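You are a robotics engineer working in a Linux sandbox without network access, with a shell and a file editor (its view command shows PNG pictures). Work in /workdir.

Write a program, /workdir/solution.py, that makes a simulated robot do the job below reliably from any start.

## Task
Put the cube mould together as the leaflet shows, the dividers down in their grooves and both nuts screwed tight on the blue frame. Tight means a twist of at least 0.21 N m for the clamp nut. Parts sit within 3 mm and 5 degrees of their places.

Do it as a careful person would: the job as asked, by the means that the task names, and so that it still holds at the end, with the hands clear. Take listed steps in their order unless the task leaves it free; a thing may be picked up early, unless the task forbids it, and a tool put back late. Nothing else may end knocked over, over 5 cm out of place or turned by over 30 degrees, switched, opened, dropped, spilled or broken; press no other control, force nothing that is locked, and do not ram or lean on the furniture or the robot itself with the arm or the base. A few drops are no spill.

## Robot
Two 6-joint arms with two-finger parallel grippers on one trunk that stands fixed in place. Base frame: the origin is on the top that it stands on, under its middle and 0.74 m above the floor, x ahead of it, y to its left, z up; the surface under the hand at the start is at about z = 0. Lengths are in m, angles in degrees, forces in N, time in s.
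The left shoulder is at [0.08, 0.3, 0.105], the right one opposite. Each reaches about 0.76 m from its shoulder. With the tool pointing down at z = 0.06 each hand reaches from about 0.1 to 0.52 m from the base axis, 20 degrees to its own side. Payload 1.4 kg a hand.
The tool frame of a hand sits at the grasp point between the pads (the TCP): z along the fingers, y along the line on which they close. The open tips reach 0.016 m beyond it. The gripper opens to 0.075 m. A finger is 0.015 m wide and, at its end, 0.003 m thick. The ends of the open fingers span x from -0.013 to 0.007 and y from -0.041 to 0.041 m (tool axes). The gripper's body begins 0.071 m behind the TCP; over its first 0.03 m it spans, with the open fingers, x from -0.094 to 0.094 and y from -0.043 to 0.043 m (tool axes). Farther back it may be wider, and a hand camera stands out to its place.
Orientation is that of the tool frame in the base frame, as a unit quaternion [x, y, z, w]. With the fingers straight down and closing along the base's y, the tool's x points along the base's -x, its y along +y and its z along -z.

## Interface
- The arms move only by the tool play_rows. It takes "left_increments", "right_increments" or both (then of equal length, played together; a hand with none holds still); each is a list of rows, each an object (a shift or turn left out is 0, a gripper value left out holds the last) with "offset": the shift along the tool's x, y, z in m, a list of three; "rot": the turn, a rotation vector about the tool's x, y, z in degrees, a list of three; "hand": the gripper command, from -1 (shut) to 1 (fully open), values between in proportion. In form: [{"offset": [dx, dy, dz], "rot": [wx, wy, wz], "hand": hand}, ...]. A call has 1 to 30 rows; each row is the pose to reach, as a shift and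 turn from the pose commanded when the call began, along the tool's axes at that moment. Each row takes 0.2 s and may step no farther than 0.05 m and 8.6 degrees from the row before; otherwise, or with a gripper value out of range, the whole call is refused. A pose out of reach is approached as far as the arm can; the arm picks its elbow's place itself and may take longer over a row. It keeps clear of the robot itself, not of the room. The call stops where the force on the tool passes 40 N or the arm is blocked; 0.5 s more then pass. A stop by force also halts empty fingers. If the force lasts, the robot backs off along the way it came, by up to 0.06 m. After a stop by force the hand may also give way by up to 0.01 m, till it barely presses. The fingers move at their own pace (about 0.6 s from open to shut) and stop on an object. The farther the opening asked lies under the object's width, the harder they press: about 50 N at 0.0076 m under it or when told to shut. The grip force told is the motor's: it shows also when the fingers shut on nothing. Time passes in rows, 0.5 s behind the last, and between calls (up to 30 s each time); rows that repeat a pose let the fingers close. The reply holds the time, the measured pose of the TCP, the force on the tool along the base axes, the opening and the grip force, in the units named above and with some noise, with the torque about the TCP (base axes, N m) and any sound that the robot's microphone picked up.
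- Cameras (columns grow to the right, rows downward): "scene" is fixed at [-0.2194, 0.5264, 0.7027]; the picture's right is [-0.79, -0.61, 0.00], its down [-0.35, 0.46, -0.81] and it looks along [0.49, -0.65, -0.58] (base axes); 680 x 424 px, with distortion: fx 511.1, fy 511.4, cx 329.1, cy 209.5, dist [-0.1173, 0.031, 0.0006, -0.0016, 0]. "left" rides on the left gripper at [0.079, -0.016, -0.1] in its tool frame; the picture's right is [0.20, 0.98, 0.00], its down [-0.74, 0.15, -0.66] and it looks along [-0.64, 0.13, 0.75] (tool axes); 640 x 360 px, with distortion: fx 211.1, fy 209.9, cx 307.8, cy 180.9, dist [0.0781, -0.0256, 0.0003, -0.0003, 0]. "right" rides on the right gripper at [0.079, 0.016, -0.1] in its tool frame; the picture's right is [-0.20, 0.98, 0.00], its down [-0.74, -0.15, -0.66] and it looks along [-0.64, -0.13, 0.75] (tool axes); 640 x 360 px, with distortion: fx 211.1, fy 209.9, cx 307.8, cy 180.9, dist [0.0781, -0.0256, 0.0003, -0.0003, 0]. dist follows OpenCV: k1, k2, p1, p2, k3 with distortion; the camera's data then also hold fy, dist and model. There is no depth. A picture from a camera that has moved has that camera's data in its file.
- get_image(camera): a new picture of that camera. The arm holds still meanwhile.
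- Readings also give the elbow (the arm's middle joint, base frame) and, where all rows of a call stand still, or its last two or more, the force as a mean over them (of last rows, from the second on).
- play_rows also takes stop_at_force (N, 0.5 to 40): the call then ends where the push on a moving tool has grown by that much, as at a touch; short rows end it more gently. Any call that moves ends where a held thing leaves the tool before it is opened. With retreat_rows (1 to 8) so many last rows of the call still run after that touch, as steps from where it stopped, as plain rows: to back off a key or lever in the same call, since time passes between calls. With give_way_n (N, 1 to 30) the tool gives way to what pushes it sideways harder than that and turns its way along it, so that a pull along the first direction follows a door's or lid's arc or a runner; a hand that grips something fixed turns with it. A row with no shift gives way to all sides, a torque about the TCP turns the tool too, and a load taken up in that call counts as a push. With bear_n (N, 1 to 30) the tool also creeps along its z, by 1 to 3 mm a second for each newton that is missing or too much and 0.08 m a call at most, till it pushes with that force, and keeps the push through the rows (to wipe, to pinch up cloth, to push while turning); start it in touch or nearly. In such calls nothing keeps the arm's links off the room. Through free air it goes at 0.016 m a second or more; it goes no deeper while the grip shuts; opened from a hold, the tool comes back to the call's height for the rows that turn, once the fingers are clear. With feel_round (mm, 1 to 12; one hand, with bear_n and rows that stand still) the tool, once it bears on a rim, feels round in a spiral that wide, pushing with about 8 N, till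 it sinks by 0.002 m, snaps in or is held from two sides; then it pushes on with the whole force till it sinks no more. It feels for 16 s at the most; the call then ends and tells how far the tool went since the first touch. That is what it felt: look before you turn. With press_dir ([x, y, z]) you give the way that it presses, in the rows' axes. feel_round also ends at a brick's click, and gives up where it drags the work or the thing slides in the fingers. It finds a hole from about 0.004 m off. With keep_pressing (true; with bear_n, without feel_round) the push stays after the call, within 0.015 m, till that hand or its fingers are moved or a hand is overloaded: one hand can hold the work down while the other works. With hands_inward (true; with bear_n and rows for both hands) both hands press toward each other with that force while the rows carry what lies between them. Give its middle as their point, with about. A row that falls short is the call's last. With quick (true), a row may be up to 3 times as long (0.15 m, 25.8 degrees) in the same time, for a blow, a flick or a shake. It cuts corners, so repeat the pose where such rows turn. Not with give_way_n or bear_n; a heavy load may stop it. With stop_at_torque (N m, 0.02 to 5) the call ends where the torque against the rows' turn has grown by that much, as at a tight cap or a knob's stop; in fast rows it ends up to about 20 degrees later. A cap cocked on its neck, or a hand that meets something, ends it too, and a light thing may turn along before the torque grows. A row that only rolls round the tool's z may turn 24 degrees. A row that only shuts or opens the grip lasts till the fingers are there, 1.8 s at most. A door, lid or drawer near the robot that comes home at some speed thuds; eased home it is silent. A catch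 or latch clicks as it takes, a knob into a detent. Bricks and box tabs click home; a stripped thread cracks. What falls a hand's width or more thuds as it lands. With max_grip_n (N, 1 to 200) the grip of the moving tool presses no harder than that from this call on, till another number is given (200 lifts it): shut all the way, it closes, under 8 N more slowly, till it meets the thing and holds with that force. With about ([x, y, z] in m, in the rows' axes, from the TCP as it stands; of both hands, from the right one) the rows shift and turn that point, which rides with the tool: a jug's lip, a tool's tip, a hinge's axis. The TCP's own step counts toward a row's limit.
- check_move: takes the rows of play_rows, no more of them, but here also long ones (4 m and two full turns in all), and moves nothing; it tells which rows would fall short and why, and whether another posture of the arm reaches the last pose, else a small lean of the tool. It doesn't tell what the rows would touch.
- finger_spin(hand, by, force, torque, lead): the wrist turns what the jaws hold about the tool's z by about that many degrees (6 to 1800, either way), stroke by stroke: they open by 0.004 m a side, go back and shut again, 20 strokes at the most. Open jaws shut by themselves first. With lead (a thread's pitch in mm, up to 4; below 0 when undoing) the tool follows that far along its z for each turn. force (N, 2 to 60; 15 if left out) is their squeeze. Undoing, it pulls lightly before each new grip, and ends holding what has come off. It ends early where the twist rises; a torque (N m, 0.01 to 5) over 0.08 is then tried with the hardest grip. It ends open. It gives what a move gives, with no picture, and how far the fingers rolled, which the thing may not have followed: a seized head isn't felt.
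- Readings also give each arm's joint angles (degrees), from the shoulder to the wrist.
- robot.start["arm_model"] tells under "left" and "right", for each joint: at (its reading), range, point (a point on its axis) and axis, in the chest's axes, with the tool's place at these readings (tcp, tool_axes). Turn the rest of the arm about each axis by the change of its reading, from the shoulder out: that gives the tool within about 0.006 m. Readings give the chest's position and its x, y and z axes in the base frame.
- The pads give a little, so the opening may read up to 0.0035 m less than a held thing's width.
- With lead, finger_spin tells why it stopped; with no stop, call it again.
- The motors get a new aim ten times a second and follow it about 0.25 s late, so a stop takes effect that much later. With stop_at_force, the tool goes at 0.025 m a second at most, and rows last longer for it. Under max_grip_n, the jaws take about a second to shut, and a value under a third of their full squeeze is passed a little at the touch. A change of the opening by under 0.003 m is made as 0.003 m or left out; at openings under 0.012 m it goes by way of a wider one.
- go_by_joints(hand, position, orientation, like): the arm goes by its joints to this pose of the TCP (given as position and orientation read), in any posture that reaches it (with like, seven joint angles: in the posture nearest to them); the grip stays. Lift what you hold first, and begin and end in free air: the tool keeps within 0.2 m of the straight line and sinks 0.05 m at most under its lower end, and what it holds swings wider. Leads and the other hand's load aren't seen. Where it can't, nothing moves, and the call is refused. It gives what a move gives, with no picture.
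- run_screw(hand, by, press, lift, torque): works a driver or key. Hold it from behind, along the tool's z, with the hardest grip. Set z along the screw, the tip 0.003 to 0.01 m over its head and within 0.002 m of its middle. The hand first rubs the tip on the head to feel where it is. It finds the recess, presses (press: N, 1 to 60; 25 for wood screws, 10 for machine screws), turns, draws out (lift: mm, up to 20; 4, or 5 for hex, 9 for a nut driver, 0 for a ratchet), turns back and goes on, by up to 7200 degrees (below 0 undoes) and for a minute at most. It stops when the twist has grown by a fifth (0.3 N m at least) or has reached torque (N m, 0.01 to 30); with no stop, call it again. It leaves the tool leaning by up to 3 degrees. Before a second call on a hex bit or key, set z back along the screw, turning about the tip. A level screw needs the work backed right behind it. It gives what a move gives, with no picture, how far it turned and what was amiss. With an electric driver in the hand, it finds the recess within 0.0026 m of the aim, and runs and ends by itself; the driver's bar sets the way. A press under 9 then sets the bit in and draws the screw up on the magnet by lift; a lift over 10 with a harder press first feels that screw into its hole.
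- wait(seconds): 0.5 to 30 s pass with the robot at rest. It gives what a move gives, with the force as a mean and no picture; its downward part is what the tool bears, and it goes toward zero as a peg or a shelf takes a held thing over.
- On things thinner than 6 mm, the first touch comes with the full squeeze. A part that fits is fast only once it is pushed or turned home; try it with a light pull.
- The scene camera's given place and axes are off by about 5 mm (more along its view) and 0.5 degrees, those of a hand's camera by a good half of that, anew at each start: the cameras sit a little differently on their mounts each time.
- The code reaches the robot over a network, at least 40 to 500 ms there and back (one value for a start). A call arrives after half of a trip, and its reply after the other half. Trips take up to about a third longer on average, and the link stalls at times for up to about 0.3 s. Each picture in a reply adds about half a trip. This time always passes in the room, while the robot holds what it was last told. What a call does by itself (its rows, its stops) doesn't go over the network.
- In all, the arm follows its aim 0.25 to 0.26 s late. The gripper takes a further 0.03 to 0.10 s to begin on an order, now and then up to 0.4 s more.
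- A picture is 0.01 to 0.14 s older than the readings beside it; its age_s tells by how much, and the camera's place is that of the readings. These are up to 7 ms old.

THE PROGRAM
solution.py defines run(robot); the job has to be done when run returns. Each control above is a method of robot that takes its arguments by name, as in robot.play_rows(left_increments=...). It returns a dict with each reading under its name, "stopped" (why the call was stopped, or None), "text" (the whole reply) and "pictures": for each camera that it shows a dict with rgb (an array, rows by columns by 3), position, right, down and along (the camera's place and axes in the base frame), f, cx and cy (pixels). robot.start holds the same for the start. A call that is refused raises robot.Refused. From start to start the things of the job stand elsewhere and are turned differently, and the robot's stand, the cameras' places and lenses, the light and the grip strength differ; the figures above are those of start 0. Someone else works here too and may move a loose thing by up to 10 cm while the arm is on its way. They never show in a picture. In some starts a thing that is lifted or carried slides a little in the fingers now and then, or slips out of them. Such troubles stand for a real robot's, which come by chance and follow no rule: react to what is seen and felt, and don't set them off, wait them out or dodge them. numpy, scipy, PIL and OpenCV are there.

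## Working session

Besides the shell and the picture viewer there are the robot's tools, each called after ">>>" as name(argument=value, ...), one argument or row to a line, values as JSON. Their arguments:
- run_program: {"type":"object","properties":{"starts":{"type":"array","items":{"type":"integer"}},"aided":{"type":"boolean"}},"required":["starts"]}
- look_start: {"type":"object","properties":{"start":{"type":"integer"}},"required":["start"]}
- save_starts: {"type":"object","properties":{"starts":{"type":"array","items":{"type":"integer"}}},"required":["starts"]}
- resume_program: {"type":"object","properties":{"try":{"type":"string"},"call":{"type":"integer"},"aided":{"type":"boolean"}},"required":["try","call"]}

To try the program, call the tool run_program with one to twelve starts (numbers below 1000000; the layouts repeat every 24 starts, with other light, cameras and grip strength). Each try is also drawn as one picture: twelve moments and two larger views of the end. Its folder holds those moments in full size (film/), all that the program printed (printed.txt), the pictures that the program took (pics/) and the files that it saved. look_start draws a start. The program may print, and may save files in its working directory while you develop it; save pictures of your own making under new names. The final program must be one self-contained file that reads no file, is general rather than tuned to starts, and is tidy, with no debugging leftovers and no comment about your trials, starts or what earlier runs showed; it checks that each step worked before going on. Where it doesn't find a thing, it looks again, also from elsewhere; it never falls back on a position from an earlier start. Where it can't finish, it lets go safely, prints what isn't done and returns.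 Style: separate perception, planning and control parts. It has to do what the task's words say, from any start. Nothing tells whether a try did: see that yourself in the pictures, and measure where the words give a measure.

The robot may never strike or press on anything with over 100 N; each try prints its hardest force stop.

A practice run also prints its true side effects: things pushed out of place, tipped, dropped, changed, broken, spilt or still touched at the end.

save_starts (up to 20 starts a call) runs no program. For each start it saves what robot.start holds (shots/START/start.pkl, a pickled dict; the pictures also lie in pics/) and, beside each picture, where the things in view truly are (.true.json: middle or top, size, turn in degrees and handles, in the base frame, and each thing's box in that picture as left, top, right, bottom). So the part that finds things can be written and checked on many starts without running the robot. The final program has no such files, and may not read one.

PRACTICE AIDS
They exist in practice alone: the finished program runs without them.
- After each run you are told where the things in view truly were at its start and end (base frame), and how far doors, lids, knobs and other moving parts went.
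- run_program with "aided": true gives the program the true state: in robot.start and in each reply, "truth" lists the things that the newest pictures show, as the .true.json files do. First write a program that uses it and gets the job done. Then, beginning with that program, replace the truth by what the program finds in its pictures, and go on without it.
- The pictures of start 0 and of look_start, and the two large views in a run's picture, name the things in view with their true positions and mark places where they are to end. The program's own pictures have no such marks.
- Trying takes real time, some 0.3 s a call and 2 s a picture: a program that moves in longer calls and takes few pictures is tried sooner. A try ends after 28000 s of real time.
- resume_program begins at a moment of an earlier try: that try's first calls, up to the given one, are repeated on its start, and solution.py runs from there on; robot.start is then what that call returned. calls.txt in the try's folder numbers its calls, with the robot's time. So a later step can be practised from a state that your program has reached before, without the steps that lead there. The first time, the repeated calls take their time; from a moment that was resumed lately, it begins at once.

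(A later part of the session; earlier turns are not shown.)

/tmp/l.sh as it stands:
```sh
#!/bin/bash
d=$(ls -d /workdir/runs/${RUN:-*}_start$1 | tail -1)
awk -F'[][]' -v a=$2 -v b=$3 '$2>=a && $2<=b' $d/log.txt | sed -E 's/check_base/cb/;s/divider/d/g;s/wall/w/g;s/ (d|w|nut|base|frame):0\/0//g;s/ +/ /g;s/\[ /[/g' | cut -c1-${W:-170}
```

View /workdir/pics/m.png

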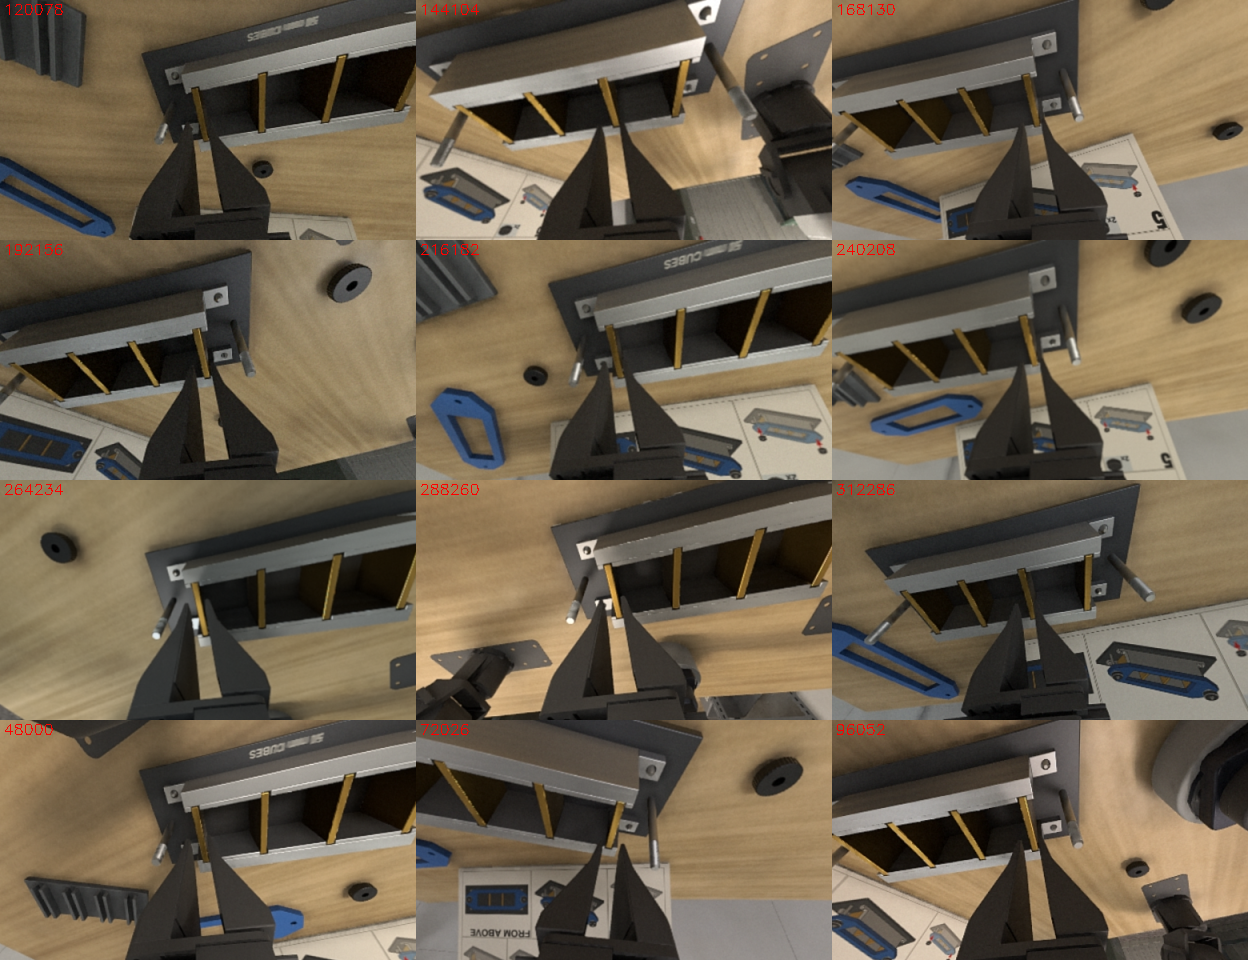

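```bash
cd /workdir; export OMP_NUM_THREADS=1; RUN=036 /tmp/l.sh 96052 150 200;  RUN=036 /tmp/l.sh 96052 340 400; cat dev/rp.py; cat src/g_job.py | sed -n 1,420p
```

```text
[150] load True d:64/74 [1.4 0.1 -0.5]
[150] spot right base (0.247,-0.102,0.000,-23) [1.2 -0.7 0.1 -0. 0. -0.2]
[150] cb base:5/43 w:133/190 w:140/217 
[155] load True d:69/74 [1.4 -0.1 -0.5]
[155] spot right base 0.0 0.0 
[155] cb base:7/55 w:135/186 w:137/216 
[157] work_in True depth [4.65] miss [-0.8 -0.9 0.3 -0.3 0.1 -0.2] F [-0.5 -0.2 -1.5]
[164] work_in False depth [3.79 -0.24] miss [-0. 0.5 6.7 -0. 0.2 0.2] F [-0.8 -1.2 5.3]
[167] load True d:67/74 [1.4 -0. -0.5]
[167] spot right base (0.247,-0.101,0.000,-23) [0.3 -0.2 -0. 0. 0. 0.1]
[167] cb base:4/43 w:129/173 w:140/213 
[170] load True d:63/74 [1.5 -0. -0.3]
[170] spot right base (0.246,-0.101,0.000,-23) [-1.1 -0.6 0. -0. -0. -0.4]
[170] cb base:7/35 w:137/198 w:141/204 
[177] work_in False depth [-0.41] miss [0.5 2.7 5.6 1.4 -0.8 0.2] F [-2.1 -0.5 0.3]
[181] spot right base (0.247,-0.099,0.000,-22) [-0.5 1.6 -0. 0. 0. 0.4]
[181] cb base:73/134 w:154/218 w:117/175 
[183] load True d:66/74 [1.5 -0.2 -0.3]
[183] spot right base (0.248,-0.102,0.000,-23) [1.5 -0.8 -0. 0. 0. -0.1]
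[183] cb base:3/43 w:126/169 w:142/213 
[187] load True d:70/74 [1.5 -0.2 -0.4]
[187] spot right base 0.0 0.0 
[187] cb base:2/52 w:136/179 w:137/212 
[189] work_in True depth [3.56] miss [-1. -2.1 1.1 -0.3 0. -0.2] F [0.2 0.2 -0.1]
[196] work_in False depth [3.04 -0.83] miss [1. -0.9 7.3 0.1 -0.9 -0.3] F [-1.7 0.8 3.2]
[200] load True d:64/74 [1.6 -0.3 -0.5]
[200] spot right base (0.245,-0.100,-0.000,157) [-1.6 0.9 -0. -0.1 -0. 179.4]
[200] cb base:5/43 w:134/182 w:139/215 
[340] load True d:65/68 [0.3 0.4 -0.1]
[340] spot right base (0.244,-0.102,-0.000,-22) [-0.4 -2. -0. 0. 0. 0.2]
[340] cb base:14/56 w:136/190 w:165/214 
[344] load True d:60/68 [0.4 0.3 -0.3]
[344] spot right base (0.242,-0.100,-0.000,-23) [-2.6 -0.4 -0. 0. 0. -0.2]
[344] cb base:6/41 w:148/199 w:163/218 
[346] work_in True depth [3.75] miss [0.7 0.6 1.4 0.3 -0.4 -0.1] F [0.9 0.3 -1. ]
[348] work_in True depth [5.05 10.14] miss [0.4 0.6 1. 1.1 -0. -0. ] F [-1.4 -1.7 -2.1]
[350] load True d:50/53 [0.4 0.1 -0.1]
[350] spot right base (0.244,-0.102,-0.000,-22) [0.4 -1.3 -0. 0. 0. 0.3]
[350] cb base:21/60 w:156/210 w:156/203 
[351] work_in True depth [3.98] miss [0.9 1.3 3. 1.2 -0. 0.1] F [0.3 -0.1 -0.8]
[352] work_in True depth [3.03] miss [1.3 1.9 4. 1.2 -0.2 0.1] F [0.6 -0.2 -1.8]
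[353] work_in True depth [3.78] miss [0.6 1.4 3.2 1.2 -0. 0.1] F [0.9 -0.9 -1.1]
[354] work_in True depth [0.96] miss [1.4 2.8 6. 1.4 -0.3 0.1] F [-0.2 -0.1 0.8]
[358] work_in False depth [-2.43] miss [1.9 2.7 9.4 2.3 -1. -0.2] F [-0.2 0.9 3.5]
[361] load True d:64/68 [0.4 0.2 -0.4]
[361] spot right base (0.242,-0.103,-0.000,-23) [-0.6 -2.9 -0. 0. 0. -0. ]
[361] cb base:18/56 w:145/205 w:163/211 
[364] load True d:65/68 [0.4 0.1 -0.3]
[364] spot right base (0.247,-0.102,-0.000,-22) [3.1 -0.3 0. -0. 0. 0.1]
[364] cb base:27/72 w:142/203 w:161/204 
[367] work_in True depth [4.1] miss [-2.2 -4.2 0.6 -1. 0.3 -0.1] F [-0.3 0.8 -1.7]
[371] work_in True depth [10.99 5.75] miss [1.3 0.1 0.3 -1.3 -0.2 0. ] F [-0.5 -0.7 -0.5]
[373] load True d:48/51 [0.4 -0.1 -0.3]
[373] spot right base (0.243,-0.103,-0.000,-23) [0.5 -3. -0. 0. 0. -0.3]
[373] cb base:14/63 w:155/211 w:154/204 
[374] work_in True depth [6.54] miss [0.3 0.5 0.5 -1.4 0.1 -0. ] F [-0.3 1. -1.7]
[375] work_in True depth [4.55] miss [0.3 1.2 2.4 -1.2 -0. -0. ] F [0.5 -0.2 -0.5]
[379] work_in False depth [-0.62] miss [0.9 1.9 7.6 0.5 -0.5 -0.4] F [-1.2 0.6 2.6]
[383] spot right base (0.231,-0.096,0.000,-22) [-13.6 -0.9 0.2 -0.1 -0. 0.1]
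[383] cb base:61/133 w:169/233 w:138/200 
[385] load True d:65/68 [0.4 -0.1 -0.2]
[385] cb base:43/57 w:202/208 w:190/202 
[388] load True d:65/68 [0.3 -0. -0.1]
[388] cb base:45/45 w:192/215 w:197/206 
[391] work_in True depth [3.84] miss [-0.3 0.6 1.1 0.2 0. 0.3] F [-0.3 -0.4 -0.8]
[393] work_in True depth [4.8 9.7] miss [-0.9 1.5 1.1 1. 0.1 0.1] F [0. -0.2 -1.9]
[395] load True d:48/53 [0.3 -0. -0. ]
[395] cb base:42/61 w:188/203 w:186/210 
[396] work_in True depth [3.8] miss [-0.8 1.1 3.2 0.8 0.2 0.2] F [-0.2 0.2 -0.8]
[397] work_in True depth [3.73] miss [-0.9 1.4 3.3 0.7 0.2 0.2] F [0.1 -0.6 -0.3]
[398] work_in True depth [3.84] miss [-1.3 1.2 3.2 0.9 0.1 0.2] F [-0.2 0.1 -0.1]
[399] work_in True depth [4.27] miss [-0.9 1.2 2.7 0.7 0.1 0.2] F [0.3 0.4 -1.1]
[400] press_down miss [-0.9 1.2 0.7 0.8 0. 0.2] F [1.1 0.8 3.9]
"""replays a try with the program it ran; keeps the last fit of each picture"""
import sys,pickle,glob,os,io,contextlib
import numpy as np,cv2
sys.path.insert(0,'/workdir/dev')
from mont import mont
class Stop(BaseException): pass
class Rp:
    class Refused(Exception): pass
    def __init__(s,L,upto): s.L,s.n,s.upto,s.start=L,0,upto,L[0][2]
    def __getattr__(s,name):
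        def call(**kw):
            if s.n>=s.upto or s.n+1>=len(s.L): raise Stop()
            s.n+=1;e=s.L[s.n]
            if e[0]!=name: print('DIVERGED',s.n);raise Stop()
            if isinstance(e[2],tuple): raise s.Refused(e[2][1])
            return e[2]
        return call
def folder(start,run='*'): return sorted(glob.glob(f'/workdir/runs/{run}_start{start}'))[-1]
def rp(start,upto=10**6,run='*',keep=(),hook=None):
    d=folder(start,run);L=pickle.load(open(d+'/tape.pkl','rb'));os.chdir('/tmp')
    ns={};exec(compile(open(d+'/solution.py').read(),d+'/solution.py','exec'),ns)
    R=Rp(L,upto);fits={};jobs=[];ns['Tape'].dump=lambda s:0;ns['_print']=lambda *a:0
    ob=ns['World'].observe
    def obs(s,v,things,*a,**k):
        M=ob(s,v,things,*a,**k)
        if R.n in keep: fits.setdefault(R.n,[]).append((v,M))
        return M
    ns['World'].observe=obs
    ini=ns['Job'].__init__
    def init(s,r): jobs.append(s);ini(s,r)
    ns['Job'].__init__=init
    if hook: hook(ns,R)
    try: ns['run'](R)
    except Stop: pass
    return ns,jobs[0],fits,L
def draw(view,matches,k=2,crop=None):
    im=(np.clip(view.colours*(190,158,108)/255,0,1)**0.8*255).astype(np.uint8)[:,:,::-1]
    im=cv2.resize(im,None,fx=k,fy=k,interpolation=cv2.INTER_CUBIC);allp=[]
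    for m in matches:
        if not len(m.edges): continue
        px=m.found-m.normals*np.where(np.isfinite(m.misses),m.misses,0)[:,None]
        for p,ok in zip(px,m.agreeing):
            if np.abs(p).max()<2000: cv2.circle(im,(int(((p[0]+.5)*k-.5)*16),int(((p[1]+.5)*k-.5)*16)),12,(0,255,0) if ok else (0,0,255),-1,cv2.LINE_AA,4)
        allp.append(px)
    if crop is not None:
        if len(crop)==2:
            c=np.median(allp[0],0) if allp else view.size/2
            x0=int(np.clip(c[0]-crop[0]/2,0,view.size[0]-crop[0]));y0=int(np.clip(c[1]-crop[1]/2,0,view.size[1]-crop[1]));crop=(x0,y0,x0+crop[0],y0+crop[1])
        im=im[int(crop[1]*k):int(crop[3]*k),int(crop[0]*k):int(crop[2]*k)]
    return np.ascontiguousarray(im)
def lab(im,t):
    im=im.copy();cv2.putText(im,str(t),(3,14),0,0.5,(0,0,255),1);return im
def tim(L,n): return np.ascontiguousarray(list(L[n][2]['pictures'].values())[0]['rgb'][:,:,::-1])
def tp(start,run='*'): return pickle.load(open(folder(start,run)+'/tape.pkl','rb'))
# ======================================================================================
# Control: keeping track of the things
# ======================================================================================

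# A thing that turns out to be farther than this from where it was thought to be calls for a new plan.
MOVED = 0.008


class Scout:
    """Moves the cameras so as to find the things, to keep their poses known and to calibrate the arms."""

    def __init__(self, robot):
        self.robot, self.world, self.random = robot, World(), np.random.default_rng(1)
        world = self.world
        self.arms = {side: Arm(robot, world, side) for side in SIDES}
        shapes = LEAFLET, BASE, FRAME, HOLDER, WALL, WALL, NUT, NUT
        self.leaflet, self.base, _, self.holder, *_ = map(world.add, shapes)
        self.homes = [(DIVIDER, self.holder, flat_pose(x, 0, 0, SLOT_FLOOR)) for x in SLOTS]
        for shape, parent, local in self.homes:
            world.put(world.add(shape), parent, local, spread((0.5, 1.5, 0.2), (0.3, 1.5, 1)))
        self.examined = set()

    @property
    def missing(self):
        """The lost things that should still stand on the table."""
        return [thing for thing in self.world.listed if thing.lost and not thing.fallen]

    @property
    def unexamined(self):
        """The things that stand on the table and have not been seen from near."""
        return [thing for thing in self.world.things
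                if thing.parent is None and not thing.fallen and thing not in self.examined | {self.base}]

    def lose(self, thing):
        """Notes that a thing may have fallen, somewhere near its last pose."""
        thing.parent, thing.local, thing.lost, thing.fallen = None, self.world.pose(thing), True, True

    def keep_above(self, floor):
        """Takes the hands above a level, and keeps them there on their ways."""
        for arm in self.arms.values():
            arm.rise(max(floor + 0.02 + TIP - arm.tool[2, 3], 0))
        self.world.floor = max(self.world.floor, floor)

    def park(self, side):
        arm = self.arms[side]
        if travel_length(arm.joints, self.world.parking[side][0]) > 0.03:
            arm.travel(self.world.parking[side], None if arm.load else FULL_GAP)

    def visit(self, side, postures, opening=None):
        """Takes one arm to one of the postures, with the other one out of the way."""
        self.park(other_side(side))
        self.arms[side].travel(postures, opening)
        return self.arms[side]

    def bring(self, side, tool, opening=None):
        """Takes one hand to a true pose, with the other arm out of the way."""
        self.park(other_side(side))
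        self.arms[side].go_to(tool, opening)
        return self.arms[side]

    def view_of(self, points, sides, distances):
        """A picture of some points from the first arm that can take one, or None."""
        for side, farther in itertools.product(sides, (0.0, 0.12)):
            self.park(other_side(side))
            postures = viewpoints(self.world, side, points, np.add(distances, farther), self.random)
            try:
                return self.visit(side, postures).look()
            except NoRoute:
                continue
        return None

    def outline(self, thing):
        return apply(self.world.pose(thing), some(thing.shape.edges[:, :3], 30))

    def survey(self):
        """Finds all things and calibrates both arms."""
        world = self.world
        world.floor = STUD_TOP
        view = world.view("scene", self.robot.start["pictures"]["scene"])
        spot(world, view, self.leaflet)
        map_room(world, find_table(world, view))
        spot(world, view, self.base)
        for side, arm in self.arms.items():
            arm.rise(0.03)
            arm.follow([folded(side, arm.joints[0])])
        for _ in range(3):
            try:
                return self.get_bearings()
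            except Trouble as trouble:
                print(f"Trouble: {trouble}")
                self.base.lost = True
        raise Failure("the mould base could not be looked at")

    def get_bearings(self):
        """Finds the base, calibrates both arms by it and looks for the other things."""
        self.world.floor = STUD_TOP
        self.search([self.leaflet, self.base])
        if self.base.lost:
            raise Trouble("the mould base is not to be seen")
        self.world.floor = WALL_TOP
        for side in SIDES:
            self.calibrate(side)
        self.search(self.missing)

    def calibrate(self, side):
        """Looks at the base from unlike postures, which shows how the arm's joints and camera really sit."""
        world, visited = self.world, []
        self.park(other_side(side))
        for count in range(4):
            postures = []
            for distances in ((0.16, 0.3), (0.25, 0.38), (0.35, 0.55))[count == 0:]:
                postures = postures or list(itertools.islice(
                    viewpoints(world, side, self.outline(self.base), distances, self.random), 12))
            if visited:
                postures.sort(key=lambda joints: -min(np.abs(joints - seen) @ (1, 1, 1, 1, 2, 1) for seen in visited))
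            view = self.visit(side, postures).look()
            visited.append(view.joints)
            self.check_base(view, widest=35 if count < 2 else 12)
            world.observe_fingers(view)
            if count >= 2:
                self.take_stock(view)

    def check_base(self, view, others=(), widest=12):
        """Fits the base with what is on it, and other things, to a picture. A moved base is found anew."""
        world, before, was = self.world, self.world.snapshot(), self.world.pose(self.base)
        matches = world.observe(view, [*others, *world.family(self.base)], widest)
        own, fitted = matches[len(others):], world.snapshot()
        if not refuted(own, 0.75):
            return matches[:len(others)]
        world.restore(before)
        share = spot(world, view, self.base, was)
        shift = separation(world.pose(self.base), was)[0]
        if not refuted(own) and (share < agreement(own) + 0.12 or shift < 3 * MM):
            world.restore(fitted)
            return matches[:len(others)]
        if not share:
            self.search([self.base])
        if others and (not share or shift > MOVED):
            raise Trouble("the mould base is not where it was")
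        return world.observe(view, others, widest) if others else []

    def take_stock(self, view):
        """Looks for the missing things in a picture, and takes a good look at those that it shows well."""
        world = self.world
        for thing in self.missing:
            spot(world, view, thing)
        for thing in self.unexamined if view.camera in SIDES else []:
            if well_seen(world, view, thing):
                before = world.snapshot()
                if spot(world, view, thing, world.pose(thing)):
                    self.examined.add(thing)
                else:
                    world.restore(before)

    def examine(self):
        """Takes a near look at each thing that has only been seen from afar."""
        world = self.world
        for _ in range(16):
            if not self.unexamined:
                break
            thing = min(self.unexamined, key=lambda thing: world.pose(thing)[1, 3])
            side = nearest_side(world.pose(thing)[:3, 3])
            view = self.view_of(self.outline(thing), (side, other_side(side)), (0.17, 0.3))
            self.examined.add(thing)
            if view:
                before = world.snapshot()
                if spot(world, view, thing, world.pose(thing)):
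                    self.take_stock(view)
                elif thing is self.leaflet:
                    world.restore(before)
                else:
                    self.examined.remove(thing)
                    self.search([thing])
        world.floor = 0.0

    def search(self, wanted):
        """Looks for lost things from the scene camera and then patch by patch from the hands, near ones first."""
        world, floor = self.world, self.world.floor
        if not wanted:
            return
        self.examined -= set(wanted)
        self.keep_above(WALL_TOP)
        for side in SIDES:
            self.park(side)
        views = [world.view("scene", self.robot.get_image(camera="scene")["pictures"]["scene"])]
        self.take_stock(views[0])
        for swing, side in itertools.product((0, -35, 35), SIDES):
            if self.leaflet in wanted and self.leaflet.lost:
                with contextlib.suppress(NoRoute):
                    views.append(self.visit(side, [folded(side, swing * DEG, 20 * DEG)]).look())
                    self.take_stock(views[-1])
        for _ in range(2):
            patches = PATCHES[world.table.distance(balls(PATCHES.mean(1))) < -0.02]
            while True:
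                sought = [thing for thing in wanted if thing.lost and thing is not self.leaflet]
                for view in views if sought else []:
                    patches = patches[~Overview(world, view).shows(patches)]
                if not sought or not len(patches):
                    break
                last = sought[0].local[:2, 3] if sought[0].local[:2, 3].any() else (0.3, 0.0)
                index = np.linalg.norm(patches.mean(1) - last, axis=1).argmin()
                points, patches = np.c_[patches[index], np.zeros(patches.shape[1])], np.delete(patches, index, axis=0)
                views = [view for view in [self.view_of(points, [nearest_side(points.mean(0))], (0.24, 0.36))] if view]
                for view in views:
                    self.take_stock(view)
        world.floor = floor

    def retrieve(self, thing):
        """Looks for a thing that may lie in any way: round its last place, and then farther and farther off."""
        world, shape, tried = self.world, thing.shape, []
        self.keep_above(STUD_TOP)
        last = shape.ground_point(thing.local)
        places = np.c_[PATCHES.mean(1), np.zeros(len(PATCHES))]
        places = sorted(places[world.table.distance(places) < -0.05], key=lambda place: np.linalg.norm(place - last))
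        for place in [last] + places:
            if any(np.linalg.norm(place - other) < 0.15 for other in tried):
                continue
            tried.append(place)
            sights = self.look_round(thing, place + np.c_[circle(shape.solids.radius + 0.05), np.zeros(16)], 3)
            frame = find_fallen(world, sights)
            if frame is not None:
                sights += self.look_round(thing, apply(frame, some(shape.balls[:, :3], 40)), 2)
                frame = find_fallen(world, sights)
            if frame is not None:
                return self.note_lie(thing, frame)
        raise Failure(f"a {shape.name} is not to be seen")

    def look_round(self, thing, points, count):
        """What some pictures of these points, from unlike places, tell of a fallen thing."""
        world, side, sights = self.world, nearest_side(points.mean(0)), []

        def novelty(joints):
            eye = arm_frames(side, joints)[-1] @ MOUNT[side]
            return min((separation(eye, sight.eye)[0] for sight in sights), default=0)
        self.park(other_side(side))
        ranges = np.array([(0.16, 0.28), (0.28, 0.4)]) + thing.shape.solids.radius
        postures = itertools.chain.from_iterable(viewpoints(world, side, points, span, self.random) for span in ranges)
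        postures = list(itertools.islice(postures, 24))
        with contextlib.suppress(NoRoute):
            for _ in range(count):
                opening = None if world.load(side) else FULL_GAP
                arm = self.visit(side, sorted(postures, key=novelty, reverse=True), opening)
                sights.append(Sight(world, arm.look(), thing, points.mean(0)))
        return sights

    def note_lie(self, thing, frame):
        """Notes the pose of a thing that fell. It may have come to sit in a slot or its place, or to stand firmly."""
        world, shape = self.world, thing.shape
        frame = max((frame @ variant for variant in HANDLING[shape].turns), key=lambda frame: frame[2, 2])
        if shape is NUT:
            frame = frame @ flat_pose(0, 0, np.arctan2(frame[2, 1], frame[2, 0]))
        thing.fallen = False
        for kind, parent, local in self.homes:
            miss, axis = inverse(world.pose(parent) @ local) @ frame, X if shape is DIVIDER else Z
            if (kind is shape and abs(axis @ miss[:3, :3] @ axis) > 0.96 and (shape is DIVIDER or miss[2, 2] > 0)
                    and np.linalg.norm(apply(miss, shape.solids.centre) - shape.solids.centre) < 0.008):
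                return world.put(thing, parent, local, spread(2, (5, 5, 2)))
        if shape is not DIVIDER and frame[2, 2] > np.cos(8 * DEG) and frame[2, 3] < 5 * MM:
            self.examined.discard(thing)
            return world.put(thing, None, flat_pose(*frame[:2, 3], yaw_of(frame)), resting(3, 3))
        thing.fallen = True
        return world.put(thing, None, frame, spread(1.5, 2))


# ======================================================================================
# Control: the job
# ======================================================================================

GRIPPED = spread((1.3, 0.12, 0.8), (0.2, 1, 0.2))
IN_HAND = spread((3, 0.03, 3), (0.05, 5, 0.05))
SETTLED = spread((0.4, 0.4, 0.25), (0.3, 0.2, 0.3))
UNSETTLED = spread((0.5, 0.5, 3), (1.5, 1.5, 0.4))
STROKE_STEP = 4 * DEG
TIGHT = 0.21


class Place:
    """Where on the base a part belongs, and how far above that its feet first meet their guides."""

    def __init__(self, shape, local, guided, feet, sway):
        self.shape, self.local, self.guided, self.feet, self.sway = shape, local, guided, np.array(feet), sway
        self.approach = guided + (0.018 if shape is DIVIDER else 0.014)
        self.thing = None


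def mould_places():
    """The places in the order of the leaflet's steps."""
    def ends(x, y=0):
        return (x, y, 0), (-x, -y, 0)
    return [[Place(WALL, flat_pose(0, y, yaw, PLATE), PIN_TOP - PLATE, ends(PIN_X), (2, 1.5, 0.5))
             for y, yaw in ((PIN_Y, 0), (-PIN_Y, np.pi))],
            [Place(DIVIDER, flat_pose(x, 0, 0, PLATE), WALL_HEIGHT, ends(0, DIVIDER_WIDTH / 2), (2, 1.2, 0.7))
             for x in GROOVES],
            [Place(FRAME, flat_pose(0, 0, 0, WALL_TOP), STUD_TOP - WALL_TOP, ends(STUD_X), (1.5, 1.5, 0.5))],
            [Place(NUT, flat_pose(x, 0, 0, THREAD_START), STUD_TOP - THREAD_START, ends(0), (1.5, 1.5, 3))
             for x in (-STUD_X, STUD_X)]]


class Job(Scout):
    """Puts the mould together."""

    def __init__(self, robot):
        super().__init__(robot)
        self.steps, self.twists, self.unconfirmed, self.setbacks = mould_places(), {}, {}, collections.Counter()
        self.homes += [(place.shape, self.base, place.local) for places in self.steps for place in places]

    def work(self):
        self.survey()
        for places in self.steps:
            for _ in places:
                self.persist(lambda: self.mount_one(places), 20)
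        self.clamp([place.thing for place in self.steps[-1]])

    def persist(self, action, tries):
        """Repeats an action until it reports success, and clears up after each trouble."""
        reason = "it did not get done"
        for _ in range(tries):
            try:
                self.recover()
                if action():
                    return
            except Trouble as trouble:
                reason = str(trouble)
                print(f"Trouble: {reason}")
                self.back_off()
        raise Failure(reason)

    def back_off(self):
        """Takes the hands up from their work, and notes a thing that is no longer in a hand."""
        for arm in self.arms.values():
            if arm.load_gone:
                self.lose(arm.load)
            with contextlib.suppress(Trouble):
                if not arm.load and arm.gap < NUT_PINCH.release:
                    arm.grip(arm.gap + 0.012)
                if arm.tool[2, 3] < 0.13:
                    arm.rise(0.05)

    def recover(self):
        """Finds what has been lost since the survey."""
        self.search([thing for thing in self.missing if thing is not self.leaflet])
        for thing in self.world.listed:
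            if thing.lost and thing.shape in HANDLING:
                self.retrieve(thing)
            elif thing.lost and thing is not self.leaflet:
                raise Failure(f"the {thing.shape.name} is not to be seen")
        self.examine()
        if any(thing is not self.leaflet for thing in self.missing):
            raise Trouble("a thing was found and then missed again")

    def mount_one(self, places):
        """Does one transfer toward filling these places. Tells whether it filled one."""
        world, shape, mounted = self.world, places[0].shape, [place.thing for place in places]
        things = [thing for thing in world.things if thing.shape is shape and thing not in mounted]
        things = self.most_urgent(things)
        transfer, place = plan_next(world, things, self.base, [place for place in places if not place.thing])
        handover = not transfer and shape is WALL and plan_handover(world, things[0])
        if handover:
            self.hand_over(handover)
        elif not transfer:
            self.setbacks.update(things[:1])
            if things[0].parent in SIDES:
                self.unload(self.arms[things[0].parent])
            elif things[0].fallen:
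                self.lose(things[0])
            self.examined.discard(things[0].root)
            raise Trouble(f"no way was found to bring a {shape.name} to its place")
        elif place:
            self.put_in(self.hold(transfer), place)
        else:
            self.set_down(self.hold(transfer), transfer.goal.local)
        return place is not None

    def most_urgent(self, things):
        """A thing in a hand comes first, then one that has fallen. One that was hard to get waits for the others."""
        fewest = min(self.setbacks[thing] for thing in things)
        easy = [thing for thing in things if self.setbacks[thing] == fewest]
        held = [thing for thing in things if thing.parent in SIDES]
        return held or [thing for thing in easy if thing.fallen][:1] or easy

    def hold(self, transfer):
        """Has an arm hold the thing of a transfer, with the thing's frame chosen as the goal has it."""
        thing = transfer.thing
        if thing.parent not in SIDES:
            self.take_up(thing, transfer.grasp, transfer.start_turn)
        thing.local = thing.local @ inverse(transfer.goal_turn)
        return self.arms[thing.parent]

    def take_up(self, thing, grasp, variant):
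        """Makes sure where a thing is, grips it and lifts it."""
        world, root = self.world, thing.root

        def tool():
            return world.pose(thing) @ variant @ grasp.tool
        planned = tool()
        arm = self.bring(grasp.side, hovering(planned, LIFT), grasp.pinch.opening)
        self.confirm(thing, arm.look())
        shift, angle = separation(tool(), planned)
        if root.lost or thing.lost or shift > MOVED or angle > 5 * DEG:
            raise Trouble(f"the {root.shape.name} is not where it was")
        arm.settle([hovering(tool(), LIFT - 0.006)], 2 * MM, 1)
        arm.trace([hovering(tool(), 0.004)])
        arm.settle([raised(tool(), -1.5 * MM * thing.fallen)], 1.5 * MM, 2)
        if arm.tool[2, 3] > tool()[2, 3] + 0.008 or not self.close_on(arm, thing, grasp, tool()):
            self.setbacks[thing] += 1
            arm.relax()
            self.lose(thing)
            raise Trouble(f"the {thing.shape.name} was not gripped")
        arm.sag = np.zeros(6)
        lifted = raised(arm.tool, LIFT)
        arm.trace([lifted])
        arm.allow_for_miss(lifted)
        arm.trace([lifted])

    def confirm(self, thing, view):
        """Corrects the pose of a thing by the picture of the hand that hovers over it, or notes it as lost.

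        A thing that was missed in this way before, and then found at the same place, is taken to be there.
        """
        world, root, before, was = self.world, thing.root, self.world.snapshot(), self.world.pose(thing.root)
```

```bash
cd /workdir; export OMP_NUM_THREADS=1; RUN=036 /tmp/l.sh 96052 0 150 | grep -v "work_in"; ls runs/036_start96052; cat runs/036_start96052/*.txt | grep -i -E "base|true" | grep -v "^\[" | head
```

```text
[0] spot scene leaflet (0.559,-0.081,0.000,-93) 
[0] spot scene base (0.243,-0.104,0.000,-23) 
[4] search ['leaflet', 'base']
[9] spot scene frame (0.429,-0.514,-0.000,4) 
[9] spot scene holder (0.273,-0.351,-0.000,-81) 
[9] spot scene w (0.353,0.145,0.000,-118) 
[9] spot scene nut (0.521,0.214,0.000,-0) 
[9] search ['w', 'nut']
[11] cb base:185/185 
[13] cb base:183/183 
[15] cb base:151/154 
[17] cb base:179/179 
[17] calibrate ('left', array([1.2, -0.2, 0. , -0.7, -1.9, 1.6]))
[20] spot right base (0.215,-0.108,0.000,-22) [-26.4 -16.5 0. 0. -0. 0.8]
[20] cb base:124/184 
[22] cb base:141/149 
[24] cb base:150/171 
[26] cb base:128/150 
[26] calibrate ('right', array([1.6, 1.2, 0.1, -1. , -1.5, -3.7]))
[26] search ['w', 'nut']
[32] spot right nut (0.509,0.224,-0.000,0) 
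[37] spot left w (0.229,0.209,-0.000,104) 
[37] search []
[37] search []
[37] search []
[40] spot right frame (0.433,-0.505,-0.000,6) [3. 10.2 -0. -0. 0. 1.6]
[42] spot right holder (0.271,-0.343,-0.000,-80) [-10. -3.2 -0. -0. 0. 1.3]
[44] spot right leaflet (0.551,-0.049,-0.000,-92) [-29.2 -6.6 -0. 0. 0. 0.9]
[47] spot left w (0.351,0.145,-0.000,-119) [2.2 -6.5 -0. 0. 0. -0.3]
[47] spot left nut 0.0 0.0 
[49] spot left w (0.228,0.213,-0.000,104) [3.4 0. -0. -0. -0. 0.3]
[51] spot left nut (0.521,0.215,0.000,-0) [-4.9 2.3 0. 0. -0. 0. ]
[53] spot left nut 0.0 0.0 
[53] search ['nut']
[77] spot left nut (0.092,0.125,0.000,0) 
[77] search []
[79] spot left nut (0.091,0.124,0.000,0) [-0.3 -1. 0. 0. 0. 0. ]
[79] hold w left cost 0.1 -> base (0.000,0.033,0.012,0) up [0. 0. 1.]
[79] take_up w left lean 6 at [-2.98 0. 36.69] width 16 fallen False
[81] spot left w (0.355,0.144,-0.000,-119) [-0.6 3.5 -0. -0. -0. -0. ]
[86] close_on True gap 0.0158 miss [-0.2 -0.6 0.6 -0. -0.1 -0. ]
[88] take_up gap 0.0158 sag [2.94 -1.64 8.53] F [0.1 -0.5 -4.7] M [0. -0.01 0. ]
[90] spot left base (0.246,-0.104,0.000,-23) [18.2 -7.5 -0. -0. 0. -0.5]
[90] cb base:58/82 
[92] load True w:83/96 [0.8 0. -0.5]
[92] cb base:56/56 
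[97] load True w:84/95 [0.8 -0. -0.6]
[97] cb base:55/55 
[100] load True w:88/96 [0.8 0. -0.5]
[100] cb base:55/55 
[102] press_down miss [-1.7 1.3 1.3 -0.4 0. -0.2] F [2.8 -5.3 5. ]
[106] cb w:155/178 base:106/106 w:155/178 [0.1 0.3 -0.6 -0.5 -0.6 0.1]
[106] cb base:106/106 w:155/178 
[106] put_in w [-0. 0.3 -0. -0.1 -0.2 0.1]
[106] search []
[106] search []
[106] hold w left cost 0.4 -> base (0.000,-0.033,0.012,180) up [0. 0. 1.]
[106] take_up w left lean 12 at [2.93 -0. 36.38] width 16 fallen False
[108] spot left w (0.232,0.211,-0.000,104) [-1.8 -3.6 -0. 0. 0. -0.2]
[113] close_on True gap 0.0158 miss [0.2 -0.1 0. 0.2 0.1 -0. ]
[115] take_up gap 0.0158 sag [3.77 -2.01 5.17] F [-0.6 -0.5 -3.9] M [-0.01 0. 0. ]
[117] cb base:97/98 w:137/150 
[120] load True w:95/109 [0.4 0. -0.1]
[120] cb base:39/40 w:154/154 
[125] load True w:98/110 [0.4 0. -0.1]
[125] cb base:35/36 w:154/156 
[130] load True w:97/109 [0.4 0.1 -0. ]
[130] cb base:32/33 w:154/155 
[132] press_down miss [0.4 0.8 -0.1 1.1 0.8 -0.4] F [1.2 -3.4 3.7]
[136] cb w:162/167 base:35/35 w:156/156 w:162/167 [0.3 0.2 -0.4 0.4 -0.3 -0. ]
[136] cb base:35/35 w:157/157 w:159/166 
[136] put_in w [-0.1 0.1 -0. -0.1 0.1 -0. ]
[136] search []
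[136] search []
[136] hold d right cost 4.7 -> base (0.028,0.000,0.012,0) up [0. 0. 1.]
[136] take_up d right lean 24 at [-0. -2.74 46.78] width 6 fallen False
[139] spot right holder (0.271,-0.341,0.000,-79) [-0.6 2.5 0. -0. 0. 0.8]
[144] close_on True gap 0.0055 miss [-0.1 0.4 -0.2 -0.1 -0. -0.2]
[146] take_up gap 0.0055 sag [2.98 -0.96 3.37] F [-0.5 0.3 -2.6] M [0.03 0.01 0.03]
[148] spot right base 0.0 0.0 
[148] cb base:21/135 w:159/221 w:120/177 
[150] load True d:64/74 [1.4 0.1 -0.5]
[150] spot right base (0.247,-0.102,0.000,-23) [1.2 -0.7 0.1 -0. 0. -0.2]
[150] cb base:5/43 w:133/190 w:140/217 
calls.txt
film
film.png
log.txt
pics
printed.txt
solution.py
tape.pkl
```

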